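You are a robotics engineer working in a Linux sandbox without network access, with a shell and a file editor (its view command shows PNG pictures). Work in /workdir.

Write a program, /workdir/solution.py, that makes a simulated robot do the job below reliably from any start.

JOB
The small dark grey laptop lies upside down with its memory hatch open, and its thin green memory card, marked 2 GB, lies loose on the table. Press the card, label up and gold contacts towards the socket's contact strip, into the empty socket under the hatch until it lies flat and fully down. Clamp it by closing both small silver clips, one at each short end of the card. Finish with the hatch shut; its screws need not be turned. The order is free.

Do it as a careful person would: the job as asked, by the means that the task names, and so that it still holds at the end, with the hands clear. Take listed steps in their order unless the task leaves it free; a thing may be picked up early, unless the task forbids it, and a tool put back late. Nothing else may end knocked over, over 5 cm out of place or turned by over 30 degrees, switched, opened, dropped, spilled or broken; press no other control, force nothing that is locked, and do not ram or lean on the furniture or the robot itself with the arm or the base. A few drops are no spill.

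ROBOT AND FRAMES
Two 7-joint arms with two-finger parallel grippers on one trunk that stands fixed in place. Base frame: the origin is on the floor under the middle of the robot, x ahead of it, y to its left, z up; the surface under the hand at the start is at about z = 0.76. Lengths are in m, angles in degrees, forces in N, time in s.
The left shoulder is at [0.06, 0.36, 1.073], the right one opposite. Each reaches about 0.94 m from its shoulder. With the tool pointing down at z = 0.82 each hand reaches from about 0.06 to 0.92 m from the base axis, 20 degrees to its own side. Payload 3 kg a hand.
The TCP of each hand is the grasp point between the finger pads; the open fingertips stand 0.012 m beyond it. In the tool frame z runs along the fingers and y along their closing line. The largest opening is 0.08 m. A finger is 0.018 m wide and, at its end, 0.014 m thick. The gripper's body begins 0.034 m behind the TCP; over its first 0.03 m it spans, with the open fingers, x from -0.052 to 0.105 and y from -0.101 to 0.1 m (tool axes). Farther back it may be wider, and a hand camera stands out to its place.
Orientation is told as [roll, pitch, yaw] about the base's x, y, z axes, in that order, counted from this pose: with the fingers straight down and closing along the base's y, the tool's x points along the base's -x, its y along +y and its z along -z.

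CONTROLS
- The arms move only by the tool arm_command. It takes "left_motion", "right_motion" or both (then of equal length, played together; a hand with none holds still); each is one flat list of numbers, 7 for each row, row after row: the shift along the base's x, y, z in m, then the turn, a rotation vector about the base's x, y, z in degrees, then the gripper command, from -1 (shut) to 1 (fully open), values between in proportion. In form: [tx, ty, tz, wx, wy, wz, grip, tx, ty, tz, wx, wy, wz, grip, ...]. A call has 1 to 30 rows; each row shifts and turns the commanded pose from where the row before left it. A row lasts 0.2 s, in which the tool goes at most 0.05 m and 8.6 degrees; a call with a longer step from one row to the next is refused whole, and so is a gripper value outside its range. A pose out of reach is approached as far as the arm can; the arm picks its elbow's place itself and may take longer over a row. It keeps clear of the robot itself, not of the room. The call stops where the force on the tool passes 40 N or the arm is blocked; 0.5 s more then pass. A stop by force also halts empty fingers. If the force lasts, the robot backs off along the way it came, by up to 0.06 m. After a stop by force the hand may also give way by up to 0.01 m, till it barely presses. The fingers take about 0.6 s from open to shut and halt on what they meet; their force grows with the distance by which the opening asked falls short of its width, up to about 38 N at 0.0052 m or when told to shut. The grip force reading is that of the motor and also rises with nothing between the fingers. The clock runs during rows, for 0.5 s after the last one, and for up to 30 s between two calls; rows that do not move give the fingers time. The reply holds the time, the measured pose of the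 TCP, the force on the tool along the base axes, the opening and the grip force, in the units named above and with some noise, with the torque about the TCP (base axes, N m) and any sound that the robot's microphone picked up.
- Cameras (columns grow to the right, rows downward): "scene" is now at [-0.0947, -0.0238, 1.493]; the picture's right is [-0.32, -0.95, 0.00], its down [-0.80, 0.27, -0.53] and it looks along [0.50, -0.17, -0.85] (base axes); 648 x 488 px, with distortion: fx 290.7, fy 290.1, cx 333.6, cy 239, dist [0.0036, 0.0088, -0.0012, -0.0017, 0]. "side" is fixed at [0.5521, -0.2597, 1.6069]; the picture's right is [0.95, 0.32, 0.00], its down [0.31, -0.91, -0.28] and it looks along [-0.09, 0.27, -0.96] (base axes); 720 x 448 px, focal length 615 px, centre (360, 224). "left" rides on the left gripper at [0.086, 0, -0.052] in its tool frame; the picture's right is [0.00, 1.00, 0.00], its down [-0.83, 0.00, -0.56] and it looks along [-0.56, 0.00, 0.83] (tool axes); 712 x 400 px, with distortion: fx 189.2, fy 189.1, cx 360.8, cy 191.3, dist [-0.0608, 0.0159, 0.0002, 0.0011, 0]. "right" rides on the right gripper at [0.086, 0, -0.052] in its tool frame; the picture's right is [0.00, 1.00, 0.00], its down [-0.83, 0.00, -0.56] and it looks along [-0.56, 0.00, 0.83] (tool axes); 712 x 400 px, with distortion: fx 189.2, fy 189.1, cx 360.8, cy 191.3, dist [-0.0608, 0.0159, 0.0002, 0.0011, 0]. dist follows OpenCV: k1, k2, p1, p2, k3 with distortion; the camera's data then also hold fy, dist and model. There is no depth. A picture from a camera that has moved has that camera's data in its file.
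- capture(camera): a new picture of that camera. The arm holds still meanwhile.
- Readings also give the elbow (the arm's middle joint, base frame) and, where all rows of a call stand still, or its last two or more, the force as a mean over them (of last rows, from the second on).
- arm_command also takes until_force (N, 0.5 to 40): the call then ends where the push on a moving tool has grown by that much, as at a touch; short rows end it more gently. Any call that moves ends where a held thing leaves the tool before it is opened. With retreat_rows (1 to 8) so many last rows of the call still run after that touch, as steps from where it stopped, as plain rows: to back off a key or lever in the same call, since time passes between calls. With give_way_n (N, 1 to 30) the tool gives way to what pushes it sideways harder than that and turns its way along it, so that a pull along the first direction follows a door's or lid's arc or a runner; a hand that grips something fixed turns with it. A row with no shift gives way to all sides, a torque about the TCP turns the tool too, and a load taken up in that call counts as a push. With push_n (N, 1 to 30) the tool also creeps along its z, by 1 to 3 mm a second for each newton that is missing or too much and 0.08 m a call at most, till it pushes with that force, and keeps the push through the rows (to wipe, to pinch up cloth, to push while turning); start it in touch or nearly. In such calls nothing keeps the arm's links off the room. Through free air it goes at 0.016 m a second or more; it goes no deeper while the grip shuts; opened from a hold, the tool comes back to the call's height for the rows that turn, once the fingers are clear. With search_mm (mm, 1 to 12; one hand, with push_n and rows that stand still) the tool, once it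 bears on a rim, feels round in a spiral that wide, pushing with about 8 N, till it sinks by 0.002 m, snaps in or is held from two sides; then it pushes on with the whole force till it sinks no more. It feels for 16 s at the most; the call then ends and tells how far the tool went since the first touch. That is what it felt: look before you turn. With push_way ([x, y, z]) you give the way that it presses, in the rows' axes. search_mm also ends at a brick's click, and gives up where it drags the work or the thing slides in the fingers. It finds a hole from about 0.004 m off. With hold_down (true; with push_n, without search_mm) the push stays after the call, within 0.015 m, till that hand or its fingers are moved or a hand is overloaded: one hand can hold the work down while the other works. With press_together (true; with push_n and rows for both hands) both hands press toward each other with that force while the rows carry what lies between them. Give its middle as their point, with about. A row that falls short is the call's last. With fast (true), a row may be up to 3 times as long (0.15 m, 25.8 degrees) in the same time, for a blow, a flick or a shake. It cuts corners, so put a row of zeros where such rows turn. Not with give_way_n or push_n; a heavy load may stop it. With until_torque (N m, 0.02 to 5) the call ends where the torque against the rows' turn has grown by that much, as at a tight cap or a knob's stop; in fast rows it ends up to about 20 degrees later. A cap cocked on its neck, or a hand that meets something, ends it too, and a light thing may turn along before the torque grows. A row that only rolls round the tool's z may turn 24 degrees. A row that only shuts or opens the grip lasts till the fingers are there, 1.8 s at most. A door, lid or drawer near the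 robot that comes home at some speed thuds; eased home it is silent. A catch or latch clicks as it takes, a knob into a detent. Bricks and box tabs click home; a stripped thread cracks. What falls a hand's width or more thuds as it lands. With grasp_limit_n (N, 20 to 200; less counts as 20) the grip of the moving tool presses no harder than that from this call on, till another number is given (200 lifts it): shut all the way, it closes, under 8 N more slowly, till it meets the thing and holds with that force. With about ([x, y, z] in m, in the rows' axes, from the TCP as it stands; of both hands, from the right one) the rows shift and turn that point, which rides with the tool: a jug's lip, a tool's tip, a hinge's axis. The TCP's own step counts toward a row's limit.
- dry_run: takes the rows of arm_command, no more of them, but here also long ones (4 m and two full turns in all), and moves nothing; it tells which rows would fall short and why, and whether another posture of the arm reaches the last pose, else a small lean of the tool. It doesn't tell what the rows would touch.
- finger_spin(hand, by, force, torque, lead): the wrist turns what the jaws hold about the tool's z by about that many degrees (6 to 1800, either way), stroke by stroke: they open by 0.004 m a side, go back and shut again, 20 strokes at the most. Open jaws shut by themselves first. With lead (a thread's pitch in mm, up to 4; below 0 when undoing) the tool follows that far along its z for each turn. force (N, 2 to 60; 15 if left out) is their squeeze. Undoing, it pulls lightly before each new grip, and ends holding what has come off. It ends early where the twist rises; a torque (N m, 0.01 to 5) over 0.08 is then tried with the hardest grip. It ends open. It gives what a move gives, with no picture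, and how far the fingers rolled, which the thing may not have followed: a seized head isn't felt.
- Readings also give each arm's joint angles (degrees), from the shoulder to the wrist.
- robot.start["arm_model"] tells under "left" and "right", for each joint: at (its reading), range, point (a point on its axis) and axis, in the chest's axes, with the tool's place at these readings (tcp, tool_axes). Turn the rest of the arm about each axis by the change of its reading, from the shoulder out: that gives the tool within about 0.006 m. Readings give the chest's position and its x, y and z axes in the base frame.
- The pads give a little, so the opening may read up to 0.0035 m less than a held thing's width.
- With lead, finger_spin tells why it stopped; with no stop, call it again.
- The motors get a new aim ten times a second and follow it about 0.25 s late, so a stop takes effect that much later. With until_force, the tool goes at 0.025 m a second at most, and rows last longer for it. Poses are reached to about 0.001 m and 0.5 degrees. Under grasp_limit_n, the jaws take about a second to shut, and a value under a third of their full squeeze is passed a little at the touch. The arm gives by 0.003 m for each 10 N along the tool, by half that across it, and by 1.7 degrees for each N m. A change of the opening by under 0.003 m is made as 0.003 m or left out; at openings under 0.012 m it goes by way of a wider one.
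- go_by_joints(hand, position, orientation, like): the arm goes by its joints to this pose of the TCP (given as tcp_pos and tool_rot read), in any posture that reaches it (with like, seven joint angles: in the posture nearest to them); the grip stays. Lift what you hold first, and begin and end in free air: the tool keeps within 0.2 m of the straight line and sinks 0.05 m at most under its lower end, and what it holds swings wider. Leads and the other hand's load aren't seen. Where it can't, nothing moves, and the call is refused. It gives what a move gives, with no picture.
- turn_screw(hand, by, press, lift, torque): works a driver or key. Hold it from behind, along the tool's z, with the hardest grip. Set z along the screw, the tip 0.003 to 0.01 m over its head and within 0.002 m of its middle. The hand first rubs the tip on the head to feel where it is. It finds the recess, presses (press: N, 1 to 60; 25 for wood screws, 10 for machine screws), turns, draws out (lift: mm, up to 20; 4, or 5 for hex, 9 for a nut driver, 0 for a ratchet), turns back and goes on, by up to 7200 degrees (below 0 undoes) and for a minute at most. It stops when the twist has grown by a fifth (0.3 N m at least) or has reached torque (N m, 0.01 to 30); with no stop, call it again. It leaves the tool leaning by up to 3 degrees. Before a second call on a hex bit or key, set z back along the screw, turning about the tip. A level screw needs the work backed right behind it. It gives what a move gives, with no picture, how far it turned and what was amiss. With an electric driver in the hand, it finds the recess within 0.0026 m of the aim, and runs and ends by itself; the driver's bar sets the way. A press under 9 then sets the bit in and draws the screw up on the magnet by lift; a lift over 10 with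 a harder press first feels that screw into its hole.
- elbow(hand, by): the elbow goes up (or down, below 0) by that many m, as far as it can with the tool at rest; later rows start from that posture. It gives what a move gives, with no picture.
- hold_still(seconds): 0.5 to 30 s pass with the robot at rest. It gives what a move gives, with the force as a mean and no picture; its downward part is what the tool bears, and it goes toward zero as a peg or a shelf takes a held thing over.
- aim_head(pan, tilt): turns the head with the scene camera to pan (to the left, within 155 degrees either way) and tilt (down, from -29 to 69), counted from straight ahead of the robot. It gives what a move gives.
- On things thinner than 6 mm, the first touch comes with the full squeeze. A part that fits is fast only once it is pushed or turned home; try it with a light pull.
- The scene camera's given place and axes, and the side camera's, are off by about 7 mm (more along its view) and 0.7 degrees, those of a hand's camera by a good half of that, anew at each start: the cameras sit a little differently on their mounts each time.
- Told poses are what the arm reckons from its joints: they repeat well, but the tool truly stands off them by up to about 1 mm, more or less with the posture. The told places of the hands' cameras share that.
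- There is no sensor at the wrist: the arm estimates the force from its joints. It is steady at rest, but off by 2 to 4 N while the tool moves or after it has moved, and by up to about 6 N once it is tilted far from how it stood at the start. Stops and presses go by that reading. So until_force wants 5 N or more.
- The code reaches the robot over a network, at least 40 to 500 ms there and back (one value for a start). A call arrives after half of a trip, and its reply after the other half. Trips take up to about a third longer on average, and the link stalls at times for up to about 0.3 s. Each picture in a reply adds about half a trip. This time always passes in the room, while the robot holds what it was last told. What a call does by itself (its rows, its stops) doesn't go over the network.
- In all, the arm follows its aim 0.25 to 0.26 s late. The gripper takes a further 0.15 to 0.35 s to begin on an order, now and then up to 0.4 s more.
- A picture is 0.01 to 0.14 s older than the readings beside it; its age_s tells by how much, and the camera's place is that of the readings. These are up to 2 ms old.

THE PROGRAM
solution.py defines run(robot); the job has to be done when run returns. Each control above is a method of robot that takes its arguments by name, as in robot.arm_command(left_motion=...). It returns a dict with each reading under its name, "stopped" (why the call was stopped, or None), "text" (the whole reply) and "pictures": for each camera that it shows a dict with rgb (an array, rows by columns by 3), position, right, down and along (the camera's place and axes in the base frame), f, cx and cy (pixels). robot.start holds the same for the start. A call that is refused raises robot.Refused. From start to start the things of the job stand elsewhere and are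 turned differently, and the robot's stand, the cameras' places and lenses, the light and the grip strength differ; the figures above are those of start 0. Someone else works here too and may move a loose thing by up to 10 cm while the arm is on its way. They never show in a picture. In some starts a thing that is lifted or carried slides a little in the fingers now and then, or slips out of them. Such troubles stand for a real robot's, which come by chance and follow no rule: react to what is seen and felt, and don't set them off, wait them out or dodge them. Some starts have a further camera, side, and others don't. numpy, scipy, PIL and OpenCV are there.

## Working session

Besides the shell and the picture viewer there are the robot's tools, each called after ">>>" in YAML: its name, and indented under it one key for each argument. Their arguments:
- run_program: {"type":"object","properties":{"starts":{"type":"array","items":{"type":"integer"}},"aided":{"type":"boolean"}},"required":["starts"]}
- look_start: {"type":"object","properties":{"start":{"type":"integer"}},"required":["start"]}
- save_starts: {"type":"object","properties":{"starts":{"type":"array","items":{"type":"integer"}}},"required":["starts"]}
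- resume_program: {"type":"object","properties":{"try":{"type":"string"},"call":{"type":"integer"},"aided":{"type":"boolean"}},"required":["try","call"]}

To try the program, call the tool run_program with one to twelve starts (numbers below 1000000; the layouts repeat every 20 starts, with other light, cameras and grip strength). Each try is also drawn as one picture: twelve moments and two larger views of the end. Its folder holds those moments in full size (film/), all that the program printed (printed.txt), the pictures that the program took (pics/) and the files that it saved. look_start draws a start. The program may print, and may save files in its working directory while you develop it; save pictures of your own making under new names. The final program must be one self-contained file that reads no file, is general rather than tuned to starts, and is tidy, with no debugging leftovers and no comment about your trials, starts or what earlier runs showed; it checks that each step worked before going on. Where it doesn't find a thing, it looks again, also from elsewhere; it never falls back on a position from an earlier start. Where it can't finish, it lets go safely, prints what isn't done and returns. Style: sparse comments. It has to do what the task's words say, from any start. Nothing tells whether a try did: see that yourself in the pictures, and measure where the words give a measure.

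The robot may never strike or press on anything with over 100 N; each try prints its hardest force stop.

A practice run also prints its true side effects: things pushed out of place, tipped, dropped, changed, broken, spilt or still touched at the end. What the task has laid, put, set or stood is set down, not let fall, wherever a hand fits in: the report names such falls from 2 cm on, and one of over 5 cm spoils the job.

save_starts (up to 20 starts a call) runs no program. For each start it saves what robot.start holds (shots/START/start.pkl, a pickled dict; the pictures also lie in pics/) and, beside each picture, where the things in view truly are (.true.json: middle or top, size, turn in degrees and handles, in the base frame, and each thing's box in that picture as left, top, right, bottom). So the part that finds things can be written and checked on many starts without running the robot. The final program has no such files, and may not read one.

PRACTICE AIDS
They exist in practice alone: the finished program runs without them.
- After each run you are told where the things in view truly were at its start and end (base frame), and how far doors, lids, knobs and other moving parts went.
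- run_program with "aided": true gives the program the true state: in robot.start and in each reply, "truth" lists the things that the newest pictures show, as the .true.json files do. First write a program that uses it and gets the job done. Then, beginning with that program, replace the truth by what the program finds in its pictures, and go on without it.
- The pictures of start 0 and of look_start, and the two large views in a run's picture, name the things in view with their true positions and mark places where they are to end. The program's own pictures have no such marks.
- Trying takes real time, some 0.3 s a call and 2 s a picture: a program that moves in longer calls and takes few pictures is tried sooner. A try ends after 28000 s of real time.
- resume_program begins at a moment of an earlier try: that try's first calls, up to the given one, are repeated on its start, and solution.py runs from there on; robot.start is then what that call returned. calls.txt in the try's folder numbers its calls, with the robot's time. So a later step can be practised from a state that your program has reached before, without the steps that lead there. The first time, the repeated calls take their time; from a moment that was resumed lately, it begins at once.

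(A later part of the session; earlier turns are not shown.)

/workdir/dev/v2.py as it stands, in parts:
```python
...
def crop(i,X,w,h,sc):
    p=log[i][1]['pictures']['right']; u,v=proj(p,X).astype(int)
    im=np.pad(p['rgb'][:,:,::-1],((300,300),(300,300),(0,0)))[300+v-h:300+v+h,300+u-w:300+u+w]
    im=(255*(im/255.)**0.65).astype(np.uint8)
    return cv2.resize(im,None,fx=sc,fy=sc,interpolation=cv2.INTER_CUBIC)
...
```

>>> run_program:
  starts: [2000,2001,2002,2003,2004,2005,2006,2007,2008,2009]

```text
start 2000: the program ran to its end; ended at 205 s after 111 calls; force stops 0; side effects: none; picture: runs/050_start2000/film.png
truly, at the start (base frame, m): small laptop middle [0.57, -0.05, 0.773], turned 90.0 degrees; memory hatch middle [0.525, -0.05, 0.825], turned to 118.2 degrees (shut 0.0, open 120.0); kitchen scale middle [0.47, 0.23, 0.769], turned -90.0 degrees; kitchen scale tare button middle [0.384, 0.175, 0.779], slid to -0.0 (shut 0.0, open 0.002); memory module middle [0.41, 0.0, 0.762], turned 90.0 degrees; drinking glass middle [0.68, 0.41, 0.815], turned 90.0 degrees; pliers middle [0.797, -0.167, 0.768], turned 100.0 degrees; water beaker middle [0.81, 0.42, 0.825], turned 90.0 degrees
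truly, at the end (base frame, m): small laptop middle [0.57, -0.05, 0.773], turned 90.0 degrees; memory hatch middle [0.588, -0.05, 0.788], turned to 1.1 degrees (shut 0.0, open 120.0); memory module middle [0.58, -0.05, 0.782], turned 89.0 degrees; kitchen scale tare button middle [0.384, 0.175, 0.779], slid to -0.0 (shut 0.0, open 0.002); kitchen scale middle [0.47, 0.23, 0.769], turned -90.0 degrees; drinking glass middle [0.68, 0.41, 0.815], turned 90.0 degrees; pliers middle [0.797, -0.167, 0.768], turned 100.0 degrees; parts bin middle [0.65, 0.63, 0.797], turned 160.0 degrees
truly, parts that move: memory hatch turns from 0 (shut) to 120 (open) degrees: 118.2 at the start, 1.1 to 118.9 on the way, 1.1 at the end; kitchen scale tare button slides from 0 (shut) to 2 (open) mm: -0 at the start, -0 to -0 on the way, -0 at the end; left memory clip turns from 0 (shut) to 65 (open) degrees: 65 at the start, 0.2 to 65 on the way, 0.2 at the end; right memory clip turns from 0 (shut) to 65 (open) degrees: 65 at the start, -0 to 65 on the way, -0 at the end; left hatch screw turns from 0 (shut) to 1440 (open) degrees: -0 at the start, -0 to -0 on the way, 0 at the end; right hatch screw turns from 0 (shut) to 1440 (open) degrees: -0 at the start, -0 to -0 on the way, 0 at the end

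start 2001: the program ran to its end; ended at 214 s after 108 calls; force stops 0; side effects: none; picture: runs/050_start2001/film.png
truly, at the start (base frame, m): small laptop middle [0.47, 0.05, 0.773], turned 90.0 degrees; left memory clip middle [0.472, 0.011, 0.782], turned to 65.0 degrees (shut 0.0, open 65.0); right memory clip middle [0.472, 0.09, 0.782], turned to 65.0 degrees (shut 0.0, open 65.0); memory hatch middle [0.425, 0.05, 0.825], turned to 118.2 degrees (shut 0.0, open 120.0); drinking glass middle [0.58, 0.51, 0.815], turned 90.0 degrees; kitchen scale middle [0.37, 0.33, 0.769], turned -90.0 degrees; water beaker middle [0.71, 0.52, 0.825], turned 90.0 degrees; kitchen scale tare button middle [0.284, 0.275, 0.779], slid to -0.0 (shut 0.0, open 0.002); pliers middle [0.697, -0.067, 0.768], turned 100.0 degrees; microfibre cloth middle [0.799, 0.251, 0.763], its own corners [[0.976, 0.094, 0.763], [0.955, 0.417, 0.764], [0.632, 0.402, 0.763], [0.653, 0.08, 0.765]], 100% lying open; spray bottle trigger middle [0.898, -0.181, 0.985], turned to -0.0 degrees (shut 0.0, open 20.0); memory module middle [0.31, 0.1, 0.762], turned 90.0 degrees; parts bin middle [0.55, 0.73, 0.797], turned 160.0 degrees; spray bottle middle [0.88, -0.15, 0.895], turned 120.0 degrees
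truly, at the end (base frame, m): small laptop middle [0.47, 0.05, 0.773], turned 90.0 degrees; memory hatch middle [0.488, 0.05, 0.788], turned to 1.1 degrees (shut 0.0, open 120.0); left hatch screw middle [0.517, 0.01, 0.791], turned to 0.0 degrees (shut 0.0, open 1440.0); right hatch screw middle [0.517, 0.09, 0.791], turned to 0.0 degrees (shut 0.0, open 1440.0); memory module middle [0.48, 0.05, 0.782], turned 90.0 degrees; pliers middle [0.697, -0.067, 0.768], turned 100.0 degrees; spray bottle trigger middle [0.898, -0.181, 0.985], turned to -0.0 degrees (shut 0.0, open 20.0); spray bottle middle [0.88, -0.15, 0.895], turned 120.0 degrees; microfibre cloth middle [0.799, 0.251, 0.763], its own corners [[0.976, 0.094, 0.763], [0.955, 0.417, 0.764], [0.632, 0.402, 0.763], [0.653, 0.08, 0.765]], 100% lying open
truly, parts that move: left memory clip turns from 0 (shut) to 65 (open) degrees: 65 at the start, -0 to 65 on the way, -0 at the end; right memory clip turns from 0 (shut) to 65 (open) degrees: 65 at the start, -0 to 65 on the way, -0 at the end; memory hatch turns from 0 (shut) to 120 (open) degrees: 118.2 at the start, 1.1 to 119.1 on the way, 1.1 at the end; kitchen scale tare button slides from 0 (shut) to 2 (open) mm: -0 at the start, -0 to -0 on the way, -0 at the end; spray bottle trigger turns from 0 (shut) to 20 (open) degrees: -0 at the start, -0 to -0 on the way, -0 at the end; left hatch screw turns from 0 (shut) to 1440 (open) degrees: -0 at the start, -0 to -0 on the way, 0 at the end; right hatch screw turns from 0 (shut) to 1440 (open) degrees: -0 at the start, -0 to -0 on the way, 0 at the end

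start 2002: the program ran to its end; ended at 214 s after 109 calls; force stops 0; side effects: none; picture: runs/050_start2002/film.png
truly, at the start (base frame, m): small laptop middle [0.57, 0.0, 0.773], turned 90.0 degrees; memory hatch middle [0.525, 0.0, 0.825], turned to 118.2 degrees (shut 0.0, open 120.0); kitchen scale middle [0.47, 0.28, 0.769], turned -90.0 degrees; kitchen scale tare button middle [0.384, 0.225, 0.779], slid to -0.0 (shut 0.0, open 0.002); drinking glass middle [0.68, 0.46, 0.815], turned 90.0 degrees; memory module middle [0.41, 0.05, 0.762], turned 90.0 degrees; pliers middle [0.797, -0.118, 0.768], turned 100.0 degrees; water beaker middle [0.81, 0.47, 0.825], turned 90.0 degrees; microfibre cloth middle [0.899, 0.201, 0.763], its own corners [[1.076, 0.043, 0.763], [1.055, 0.366, 0.764], [0.733, 0.352, 0.763], [0.753, 0.03, 0.765]], 100% lying open
truly, at the end (base frame, m): small laptop middle [0.574, -0.001, 0.773], turned 90.0 degrees; memory hatch middle [0.592, -0.001, 0.788], turned to 1.1 degrees (shut 0.0, open 120.0); memory module middle [0.584, -0.001, 0.782], turned 90.0 degrees; kitchen scale tare button middle [0.384, 0.225, 0.779], slid to -0.0 (shut 0.0, open 0.002); kitchen scale middle [0.47, 0.28, 0.769], turned -90.0 degrees; drinking glass middle [0.68, 0.46, 0.815], turned 90.0 degrees; pliers middle [0.797, -0.118, 0.768], turned 100.0 degrees
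truly, parts that move: memory hatch turns from 0 (shut) to 120 (open) degrees: 118.2 at the start, 1.1 to 119.6 on the way, 1.1 at the end; kitchen scale tare button slides from 0 (shut) to 2 (open) mm: -0 at the start, -0 to -0 on the way, -0 at the end; left memory clip turns from 0 (shut) to 65 (open) degrees: 65 at the start, -0 to 65 on the way, -0 at the end; right memory clip turns from 0 (shut) to 65 (open) degrees: 65 at the start, -0 to 65 on the way, -0 at the end; left hatch screw turns from 0 (shut) to 1440 (open) degrees: -0 at the start, -0 to -0 on the way, 0 at the end; spray bottle trigger turns from 0 (shut) to 20 (open) degrees: -0 at the start, -0 to -0 on the way, -0 at the end; right hatch screw turns from 0 (shut) to 1440 (open) degrees: -0 at the start, -0 to -0 on the way, 0 at the end

start 2003: the program ran to its end; ended at 201 s after 106 calls; force stops 0; side effects: none; picture: runs/050_start2003/film.png
truly, at the start (base frame, m): small laptop middle [0.62, 0.0, 0.773], turned 90.0 degrees; memory hatch middle [0.575, 0.0, 0.825], turned to 118.2 degrees (shut 0.0, open 120.0); kitchen scale middle [0.52, 0.28, 0.769], turned -90.0 degrees; kitchen scale tare button middle [0.434, 0.225, 0.779], slid to -0.0 (shut 0.0, open 0.002); memory module middle [0.46, 0.05, 0.762], turned 90.0 degrees; drinking glass middle [0.73, 0.46, 0.815], turned 90.0 degrees
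truly, at the end (base frame, m): small laptop middle [0.62, -0.001, 0.773], turned 90.0 degrees; memory hatch middle [0.638, -0.001, 0.788], turned to 1.1 degrees (shut 0.0, open 120.0); memory module middle [0.63, -0.001, 0.782], turned 90.0 degrees; kitchen scale tare button middle [0.434, 0.225, 0.779], slid to -0.0 (shut 0.0, open 0.002); kitchen scale middle [0.52, 0.28, 0.769], turned -90.0 degrees; drinking glass middle [0.73, 0.46, 0.815], turned 90.0 degrees; pliers middle [0.847, -0.118, 0.768], turned 100.0 degrees
truly, parts that move: memory hatch turns from 0 (shut) to 120 (open) degrees: 118.2 at the start, 1.1 to 119.2 on the way, 1.1 at the end; kitchen scale tare button slides from 0 (shut) to 2 (open) mm: -0 at the start, -0 to -0 on the way, -0 at the end; left memory clip turns from 0 (shut) to 65 (open) degrees: 65 at the start, -0 to 65 on the way, -0 at the end; right memory clip turns from 0 (shut) to 65 (open) degrees: 65 at the start, -0 to 65 on the way, -0 at the end; left hatch screw turns from 0 (shut) to 1440 (open) degrees: -0 at the start, -0 to -0 on the way, 0 at the end; spray bottle trigger turns from 0 (shut) to 20 (open) degrees: -0 at the start, -0 to -0 on the way, -0 at the end; right hatch screw turns from 0 (shut) to 1440 (open) degrees: -0 at the start, -0 to -0 on the way, 0 at the end

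start 2004: the program ran to its end; ended at 192 s after 110 calls; force stops 0; side effects: none; picture: runs/050_start2004/film.png
truly, at the start (base frame, m): small laptop middle [0.47, 0.05, 0.773], turned 90.0 degrees; left memory clip middle [0.472, 0.011, 0.782], turned to 65.0 degrees (shut 0.0, open 65.0); memory hatch middle [0.425, 0.05, 0.825], turned to 118.2 degrees (shut 0.0, open 120.0); kitchen scale middle [0.37, 0.33, 0.769], turned -90.0 degrees; drinking glass middle [0.58, 0.51, 0.815], turned 90.0 degrees; kitchen scale tare button middle [0.284, 0.275, 0.779], slid to -0.0 (shut 0.0, open 0.002); pliers middle [0.697, -0.067, 0.768], turned 100.0 degrees; water beaker middle [0.71, 0.52, 0.825], turned 90.0 degrees; memory module middle [0.31, 0.1, 0.762], turned 90.0 degrees; microfibre cloth middle [0.799, 0.251, 0.763], its own corners [[0.976, 0.094, 0.763], [0.955, 0.417, 0.764], [0.632, 0.402, 0.763], [0.653, 0.08, 0.765]], 100% lying open; spray bottle trigger middle [0.898, -0.181, 0.985], turned to -0.0 degrees (shut 0.0, open 20.0); spray bottle middle [0.88, -0.15, 0.895], turned 120.0 degrees
truly, at the end (base frame, m): small laptop middle [0.47, 0.049, 0.773], turned 90.0 degrees; memory hatch middle [0.488, 0.049, 0.788], turned to 1.1 degrees (shut 0.0, open 120.0); left hatch screw middle [0.517, 0.009, 0.791], turned to 0.0 degrees (shut 0.0, open 1440.0); right hatch screw middle [0.517, 0.089, 0.791], turned to 0.0 degrees (shut 0.0, open 1440.0); memory module middle [0.48, 0.049, 0.782], turned 89.0 degrees; pliers middle [0.697, -0.067, 0.768], turned 100.0 degrees; spray bottle trigger middle [0.898, -0.181, 0.985], turned to -0.0 degrees (shut 0.0, open 20.0); spray bottle middle [0.88, -0.15, 0.895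], turned 120.0 degrees; microfibre cloth middle [0.799, 0.251, 0.763], its own corners [[0.976, 0.094, 0.763], [0.955, 0.417, 0.764], [0.632, 0.402, 0.763], [0.653, 0.08, 0.765]], 100% lying open
truly, parts that move: left memory clip turns from 0 (shut) to 65 (open) degrees: 65 at the start, -0 to 65 on the way, -0 at the end; memory hatch turns from 0 (shut) to 120 (open) degrees: 118.2 at the start, 1.1 to 119 on the way, 1.1 at the end; kitchen scale tare button slides from 0 (shut) to 2 (open) mm: -0 at the start, -0 to -0 on the way, -0 at the end; spray bottle trigger turns from 0 (shut) to 20 (open) degrees: -0 at the start, -0 to -0 on the way, -0 at the end; right memory clip turns from 0 (shut) to 65 (open) degrees: 65 at the start, -0 to 65 on the way, 0 at the end; right hatch screw turns from 0 (shut) to 1440 (open) degrees: -0 at the start, -0 to -0 on the way, 0 at the end; left hatch screw turns from 0 (shut) to 1440 (open) degrees: -0 at the start, -0 to -0 on the way, 0 at the end

start 2005: the program ran to its end; ended at 179 s after 107 calls; force stops 0; side effects: none; picture: runs/050_start2005/film.png
truly, at the start (base frame, m): small laptop middle [0.57, -0.05, 0.773], turned 90.0 degrees; memory hatch middle [0.525, -0.05, 0.825], turned to 118.2 degrees (shut 0.0, open 120.0); kitchen scale middle [0.47, 0.23, 0.769], turned -90.0 degrees; drinking glass middle [0.68, 0.41, 0.815], turned 90.0 degrees; kitchen scale tare button middle [0.384, 0.175, 0.779], slid to -0.0 (shut 0.0, open 0.002); water beaker middle [0.81, 0.42, 0.825], turned 90.0 degrees; memory module middle [0.41, 0.0, 0.762], turned 90.0 degrees; microfibre cloth middle [0.899, 0.151, 0.763], its own corners [[1.076, -0.006, 0.763], [1.055, 0.317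, 0.764], [0.732, 0.302, 0.763], [0.753, -0.02, 0.765]], 100% lying open
truly, at the end (base frame, m): small laptop middle [0.571, -0.05, 0.773], turned 90.0 degrees; memory hatch middle [0.589, -0.05, 0.788], turned to 1.1 degrees (shut 0.0, open 120.0); memory module middle [0.581, -0.05, 0.782], turned 90.0 degrees; kitchen scale tare button middle [0.384, 0.175, 0.779], slid to -0.0 (shut 0.0, open 0.002); kitchen scale middle [0.47, 0.23, 0.769], turned -90.0 degrees; drinking glass middle [0.68, 0.41, 0.815], turned 90.0 degrees; pliers middle [0.797, -0.167, 0.768], turned 100.0 degrees; parts bin middle [0.65, 0.63, 0.797], turned 160.0 degrees
truly, parts that move: memory hatch turns from 0 (shut) to 120 (open) degrees: 118.2 at the start, 1.1 to 119.1 on the way, 1.1 at the end; kitchen scale tare button slides from 0 (shut) to 2 (open) mm: -0 at the start, -0 to -0 on the way, -0 at the end; left memory clip turns from 0 (shut) to 65 (open) degrees: 65 at the start, -0 to 65 on the way, -0 at the end; right memory clip turns from 0 (shut) to 65 (open) degrees: 65 at the start, -0 to 65 on the way, -0 at the end; left hatch screw turns from 0 (shut) to 1440 (open) degrees: -0 at the start, -0 to -0 on the way, 0 at the end; spray bottle trigger turns from 0 (shut) to 20 (open) degrees: -0 at the start, -0 to -0 on the way, -0 at the end; right hatch screw turns from 0 (shut) to 1440 (open) degrees: -0 at the start, -0 to -0 on the way, 0 at the end

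start 2006: the program ran to its end; ended at 199 s after 109 calls; force stops 0; side effects: none; picture: runs/050_start2006/film.png
truly, at the start (base frame, m): small laptop middle [0.52, -0.1, 0.773], turned 90.0 degrees; right memory clip middle [0.522, -0.06, 0.782], turned to 65.0 degrees (shut 0.0, open 65.0); memory hatch middle [0.475, -0.1, 0.825], turned to 118.2 degrees (shut 0.0, open 120.0); kitchen scale tare button middle [0.334, 0.125, 0.779], slid to -0.0 (shut 0.0, open 0.002); kitchen scale middle [0.42, 0.18, 0.769], turned -90.0 degrees; memory module middle [0.36, -0.05, 0.762], turned 90.0 degrees; pliers middle [0.747, -0.217, 0.768], turned 100.0 degrees; spray bottle trigger middle [0.948, -0.331, 0.985], turned to -0.0 degrees (shut 0.0, open 20.0); spray bottle middle [0.93, -0.3, 0.895], turned 120.0 degrees
truly, at the end (base frame, m): small laptop middle [0.521, -0.1, 0.773], turned 90.0 degrees; memory hatch middle [0.539, -0.1, 0.788], turned to 1.1 degrees (shut 0.0, open 120.0); memory module middle [0.531, -0.1, 0.782], turned 90.0 degrees; kitchen scale middle [0.42, 0.18, 0.769], turned -90.0 degrees; kitchen scale tare button middle [0.334, 0.125, 0.779], slid to -0.0 (shut 0.0, open 0.002); drinking glass middle [0.63, 0.36, 0.815], turned 90.0 degrees; parts bin middle [0.6, 0.58, 0.797], turned 160.0 degrees; pliers middle [0.747, -0.217, 0.768], turned 100.0 degrees; microfibre cloth middle [0.849, 0.101, 0.763], its own corners [[1.026, -0.056, 0.763], [1.005, 0.267, 0.764], [0.682, 0.252, 0.763], [0.703, -0.07, 0.765]], 100% lying open; water beaker middle [0.76, 0.37, 0.825], turned 90.0 degrees
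truly, parts that move: right memory clip turns from 0 (shut) to 65 (open) degrees: 65 at the start, -0 to 65 on the way, -0 at the end; memory hatch turns from 0 (shut) to 120 (open) degrees: 118.2 at the start, 1.1 to 119.2 on the way, 1.1 at the end; kitchen scale tare button slides from 0 (shut) to 2 (open) mm: -0 at the start, -0 to -0 on the way, -0 at the end; spray bottle trigger turns from 0 (shut) to 20 (open) degrees: -0 at the start, -0 to -0 on the way, -0 at the end; left memory clip turns from 0 (shut) to 65 (open) degrees: 65 at the start, -0 to 65 on the way, 0 at the end; right hatch screw turns from 0 (shut) to 1440 (open) degrees: -0 at the start, -0 to -0 on the way, 0 at the end; left hatch screw turns from 0 (shut) to 1440 (open) degrees: 0 at the start, 0 to 0 on the way, 0 at the end

start 2007: the program ran to its end; ended at 216 s after 110 calls; force stops 0; side effects: none; picture: runs/050_start2007/film.png
truly, at the start (base frame, m): small laptop middle [0.47, 0.05, 0.773], turned 90.0 degrees; left memory clip middle [0.472, 0.01, 0.782], turned to 65.0 degrees (shut 0.0, open 65.0); right memory clip middle [0.472, 0.09, 0.782], turned to 65.0 degrees (shut 0.0, open 65.0); memory hatch middle [0.425, 0.05, 0.825], turned to 118.2 degrees (shut 0.0, open 120.0); drinking glass middle [0.58, 0.51, 0.815], turned 90.0 degrees; kitchen scale middle [0.37, 0.33, 0.769], turned -90.0 degrees; water beaker middle [0.71, 0.52, 0.825], turned 90.0 degrees; spray bottle trigger middle [0.898, -0.182, 0.985], turned to -0.0 degrees (shut 0.0, open 20.0); left hatch screw middle [0.409, 0.01, 0.85], turned to -0.0 degrees (shut 0.0, open 1440.0); pliers middle [0.697, -0.068, 0.768], turned 100.0 degrees; kitchen scale tare button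 middle [0.284, 0.275, 0.779], slid to -0.0 (shut 0.0, open 0.002); microfibre cloth middle [0.799, 0.251, 0.763], its own corners [[0.976, 0.093, 0.763], [0.955, 0.416, 0.764], [0.633, 0.402, 0.763], [0.653, 0.08, 0.765]], 100% lying open; spray bottle middle [0.88, -0.15, 0.895], turned 120.0 degrees; memory module middle [0.31, 0.1, 0.762], turned 90.0 degrees; parts bin middle [0.55, 0.73, 0.797], turned 160.0 degrees
truly, at the end (base frame, m): small laptop middle [0.472, 0.048, 0.773], turned 90.0 degrees; memory hatch middle [0.49, 0.048, 0.788], turned to 1.1 degrees (shut 0.0, open 120.0); left hatch screw middle [0.519, 0.008, 0.791], turned to 0.0 degrees (shut 0.0, open 1440.0); right hatch screw middle [0.519, 0.088, 0.791], turned to 0.0 degrees (shut 0.0, open 1440.0); memory module middle [0.482, 0.048, 0.782], turned 90.0 degrees; pliers middle [0.697, -0.068, 0.768], turned 100.0 degrees; spray bottle trigger middle [0.898, -0.182, 0.985], turned to -0.0 degrees (shut 0.0, open 20.0); spray bottle middle [0.88, -0.15, 0.895], turned 120.0 degrees; microfibre cloth middle [0.799, 0.251, 0.763], its own corners [[0.976, 0.093, 0.763], [0.955, 0.416, 0.764], [0.633, 0.402, 0.763], [0.653, 0.08, 0.765]], 100% lying open
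truly, parts that move: left memory clip turns from 0 (shut) to 65 (open) degrees: 65 at the start, -0 to 65 on the way, -0 at the end; right memory clip turns from 0 (shut) to 65 (open) degrees: 65 at the start, -0 to 65 on the way, 0 at the end; memory hatch turns from 0 (shut) to 120 (open) degrees: 118.2 at the start, 1.1 to 119.4 on the way, 1.1 at the end; spray bottle trigger turns from 0 (shut) to 20 (open) degrees: -0 at the start, -0 to -0 on the way, -0 at the end; left hatch screw turns from 0 (shut) to 1440 (open) degrees: -0 at the start, -0 to -0 on the way, 0 at the end; kitchen scale tare button slides from 0 (shut) to 2 (open) mm: -0 at the start, -0 to -0 on the way, -0 at the end; right hatch screw turns from 0 (shut) to 1440 (open) degrees: -0 at the start, -0 to -0 on the way, 0 at the end

start 2008: the program ran to its end; ended at 221 s after 121 calls; force stops 0; side effects: none; picture: runs/050_start2008/film.png
truly, at the start (base frame, m): small laptop middle [0.52, 0.05, 0.773], turned 90.0 degrees; memory hatch middle [0.475, 0.05, 0.825], turned to 118.2 degrees (shut 0.0, open 120.0); drinking glass middle [0.63, 0.51, 0.815], turned 90.0 degrees; kitchen scale middle [0.42, 0.33, 0.769], turned -90.0 degrees; spray bottle trigger middle [0.948, -0.181, 0.985], turned to -0.0 degrees (shut 0.0, open 20.0); water beaker middle [0.76, 0.52, 0.825], turned 90.0 degrees; pliers middle [0.747, -0.067, 0.768], turned 100.0 degrees; kitchen scale tare button middle [0.334, 0.275, 0.779], slid to -0.0 (shut 0.0, open 0.002); spray bottle middle [0.93, -0.15, 0.895], turned 120.0 degrees; microfibre cloth middle [0.849, 0.251, 0.763], its own corners [[1.026, 0.094, 0.763], [1.005, 0.417, 0.764], [0.682, 0.402, 0.763], [0.703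, 0.08, 0.765]], 100% lying open; memory module middle [0.36, 0.1, 0.762], turned 90.0 degrees
truly, at the end (base frame, m): small laptop middle [0.521, 0.05, 0.773], turned 90.0 degrees; memory hatch middle [0.539, 0.05, 0.788], turned to 1.1 degrees (shut 0.0, open 120.0); left hatch screw middle [0.568, 0.01, 0.791], turned to 0.0 degrees (shut 0.0, open 1440.0); memory module middle [0.531, 0.05, 0.782], turned 89.0 degrees; right hatch screw middle [0.568, 0.09, 0.791], turned to 0.0 degrees (shut 0.0, open 1440.0); pliers middle [0.747, -0.067, 0.768], turned 100.0 degrees; kitchen scale tare button middle [0.334, 0.275, 0.779], slid to -0.0 (shut 0.0, open 0.002); kitchen scale middle [0.42, 0.33, 0.769], turned -90.0 degrees; spray bottle trigger middle [0.948, -0.181, 0.985], turned to -0.0 degrees (shut 0.0, open 20.0); spray bottle middle [0.93, -0.15, 0.895], turned 120.0 degrees
truly, parts that move: memory hatch turns from 0 (shut) to 120 (open) degrees: 118.2 at the start, 1.1 to 119.2 on the way, 1.1 at the end; spray bottle trigger turns from 0 (shut) to 20 (open) degrees: -0 at the start, -0 to -0 on the way, -0 at the end; kitchen scale tare button slides from 0 (shut) to 2 (open) mm: -0 at the start, -0 to -0 on the way, -0 at the end; left memory clip turns from 0 (shut) to 65 (open) degrees: 65 at the start, -0 to 65 on the way, -0 at the end; right memory clip turns from 0 (shut) to 65 (open) degrees: 65 at the start, 0 to 65 on the way, 0 at the end; left hatch screw turns from 0 (shut) to 1440 (open) degrees: -0 at the start, -0 to -0 on the way, 0 at the end; right hatch screw turns from 0 (shut) to 1440 (open) degrees: -0 at the start, -0 to -0 on the way, 0 at the end

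start 2009: the program ran to its end; ended at 213 s after 109 calls; force stops 0; side effects: none; picture: runs/050_start2009/film.png
truly, at the start (base frame, m): small laptop middle [0.57, 0.05, 0.773], turned 90.0 degrees; left memory clip middle [0.572, 0.01, 0.782], turned to 65.0 degrees (shut 0.0, open 65.0); right memory clip middle [0.572, 0.09, 0.782], turned to 65.0 degrees (shut 0.0, open 65.0); memory hatch middle [0.525, 0.05, 0.825], turned to 118.2 degrees (shut 0.0, open 120.0); right hatch screw middle [0.509, 0.09, 0.85], turned to -0.0 degrees (shut 0.0, open 1440.0); pliers middle [0.797, -0.068, 0.768], turned 100.0 degrees; kitchen scale tare button middle [0.384, 0.275, 0.779], slid to -0.0 (shut 0.0, open 0.002); kitchen scale middle [0.47, 0.33, 0.769], turned -90.0 degrees; memory module middle [0.41, 0.1, 0.762], turned 90.0 degrees; spray bottle middle [0.98, -0.15, 0.895], turned 120.0 degrees; drinking glass middle [0.68, 0.51, 0.815], turned 90.0 degrees
truly, at the end (base frame, m): small laptop middle [0.571, 0.049, 0.773], turned 90.0 degrees; left memory clip middle [0.573, 0.013, 0.784], turned to -0.0 degrees (shut 0.0, open 65.0); right memory clip middle [0.573, 0.085, 0.784], turned to 0.1 degrees (shut 0.0, open 65.0); memory hatch middle [0.589, 0.049, 0.788], turned to 1.1 degrees (shut 0.0, open 120.0); left hatch screw middle [0.618, 0.009, 0.791], turned to 0.0 degrees (shut 0.0, open 1440.0); memory module middle [0.581, 0.049, 0.782], turned 90.0 degrees; right hatch screw middle [0.618, 0.089, 0.791], turned to 0.0 degrees (shut 0.0, open 1440.0); pliers middle [0.797, -0.068, 0.768], turned 100.0 degrees; kitchen scale tare button middle [0.384, 0.275, 0.779], slid to -0.0 (shut 0.0, open 0.002); kitchen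 scale middle [0.47, 0.33, 0.769], turned -90.0 degrees
truly, parts that move: left memory clip turns from 0 (shut) to 65 (open) degrees: 65 at the start, -0 to 65 on the way, -0 at the end; right memory clip turns from 0 (shut) to 65 (open) degrees: 65 at the start, 0.1 to 65 on the way, 0.1 at the end; memory hatch turns from 0 (shut) to 120 (open) degrees: 118.2 at the start, 1.1 to 119.3 on the way, 1.1 at the end; right hatch screw turns from 0 (shut) to 1440 (open) degrees: -0 at the start, -0 to -0 on the way, 0 at the end; kitchen scale tare button slides from 0 (shut) to 2 (open) mm: -0 at the start, -0 to -0 on the way, -0 at the end; left hatch screw turns from 0 (shut) to 1440 (open) degrees: -0 at the start, -0 to -0 on the way, 0 at the end; spray bottle trigger turns from 0 (shut) to 20 (open) degrees: -0 at the start, -0 to -0 on the way, -0 at the end
```

```bash
cd /workdir && md5sum solution.py dev/final.py && wc -l solution.py && ls -d runs/049* runs/050* | head -30 && for d in runs/049* runs/050*; do echo "== $d: $(wc -c < $d/printed.txt) bytes printed; $(wc -l < $d/calls.txt) calls"; done; ls runs/050* | head -20
```

```text
38b78fb69f62f9b15a9bab220d72e51b  solution.py
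38b78fb69f62f9b15a9bab220d72e51b  dev/final.py
737 solution.py
runs/049_start2010
runs/049_start2011
runs/049_start2012
runs/049_start2013
runs/049_start2014
runs/049_start2015
runs/049_start2016
runs/049_start2017
runs/049_start2018
runs/049_start2019
runs/050_start2000
runs/050_start2001
runs/050_start2002
runs/050_start2003
runs/050_start2004
runs/050_start2005
runs/050_start2006
runs/050_start2007
runs/050_start2008
runs/050_start2009
== runs/049_start2010: 0 bytes printed; 109 calls
== runs/049_start2011: 0 bytes printed; 108 calls
== runs/049_start2012: 0 bytes printed; 108 calls
== runs/049_start2013: 0 bytes printed; 110 calls
== runs/049_start2014: 0 bytes printed; 108 calls
== runs/049_start2015: 0 bytes printed; 109 calls
== runs/049_start2016: 0 bytes printed; 109 calls
== runs/049_start2017: 0 bytes printed; 117 calls
== runs/049_start2018: 0 bytes printed; 105 calls
== runs/049_start2019: 0 bytes printed; 128 calls
== runs/050_start2000: 0 bytes printed; 111 calls
== runs/050_start2001: 0 bytes printed; 108 calls
== runs/050_start2002: 0 bytes printed; 109 calls
== runs/050_start2003: 0 bytes printed; 106 calls
== runs/050_start2004: 0 bytes printed; 110 calls
== runs/050_start2005: 0 bytes printed; 107 calls
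== runs/050_start2006: 0 bytes printed; 109 calls
== runs/050_start2007: 0 bytes printed; 110 calls
== runs/050_start2008: 0 bytes printed; 121 calls
== runs/050_start2009: 0 bytes printed; 109 calls
runs/050_start2000:
calls.txt
film
film.png
pics
printed.txt
solution.py

runs/050_start2001:
calls.txt
film
film.png
pics
printed.txt
solution.py

runs/050_start2002:
calls.txt
film
film.png
```

```bash
cd /workdir && for s in 049_start2011 049_start2017 049_start2019 050_start2008; do echo "=== $s"; cut -c1-110 runs/$s/calls.txt | awk '{printf "%s\n",$0}' | head -130 | cut -c1-80 | paste - - | column -t -s$'\t' | cut -c1-170; done | head -260
```

```text
=== 049_start2011
=== 049_start2017
=== 049_start2019
=== 050_start2008bash: column: command not found
bash: column: command not found
bash: column: command not found
bash: column: command not found
```

```bash
cd /workdir && python3 - <<'E'
import glob
from PIL import Image, ImageDraw
ds=sorted(glob.glob('runs/050_*'))+sorted(glob.glob('runs/049_*'))
for name,idx in (('bay',-2),('last',-1)):
    W,H=400,225
    M=Image.new('RGB',(W*4,H*5))
    for i,d in enumerate(ds):
        p=sorted(glob.glob(d+'/pics/*.png'))[idx]
        im=Image.open(p).convert('RGB')
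        if name=='bay':
            w,h=im.size
            im=im.crop((w//2-200,h//2-150,w//2+200,h//2+75))
        im=im.resize((W,H))
        ImageDraw.Draw(im).text((3,3),d[-4:]+' '+p.split('/')[-1],fill=(255,255,0))
        M.paste(im,((i%4)*W,(i//4)*H))
    M.save(f'dev/final_{name}.png')
E
sed -n '/^def run/,$p' solution.py
```

```text
def run(robot):
    job = Job(robot)
    steps = {"seat the card": job.seat_card, "close the clips": job.close_clips, "shut the hatch": job.shut_hatch}
    try:
        for name in list(steps):
            job.insist(steps[name])
            del steps[name]
    except (Failed, robot.Refused) as why:
        print(f"Not done: {', '.join(steps)} ({why}).")
    job.withdraw()
```

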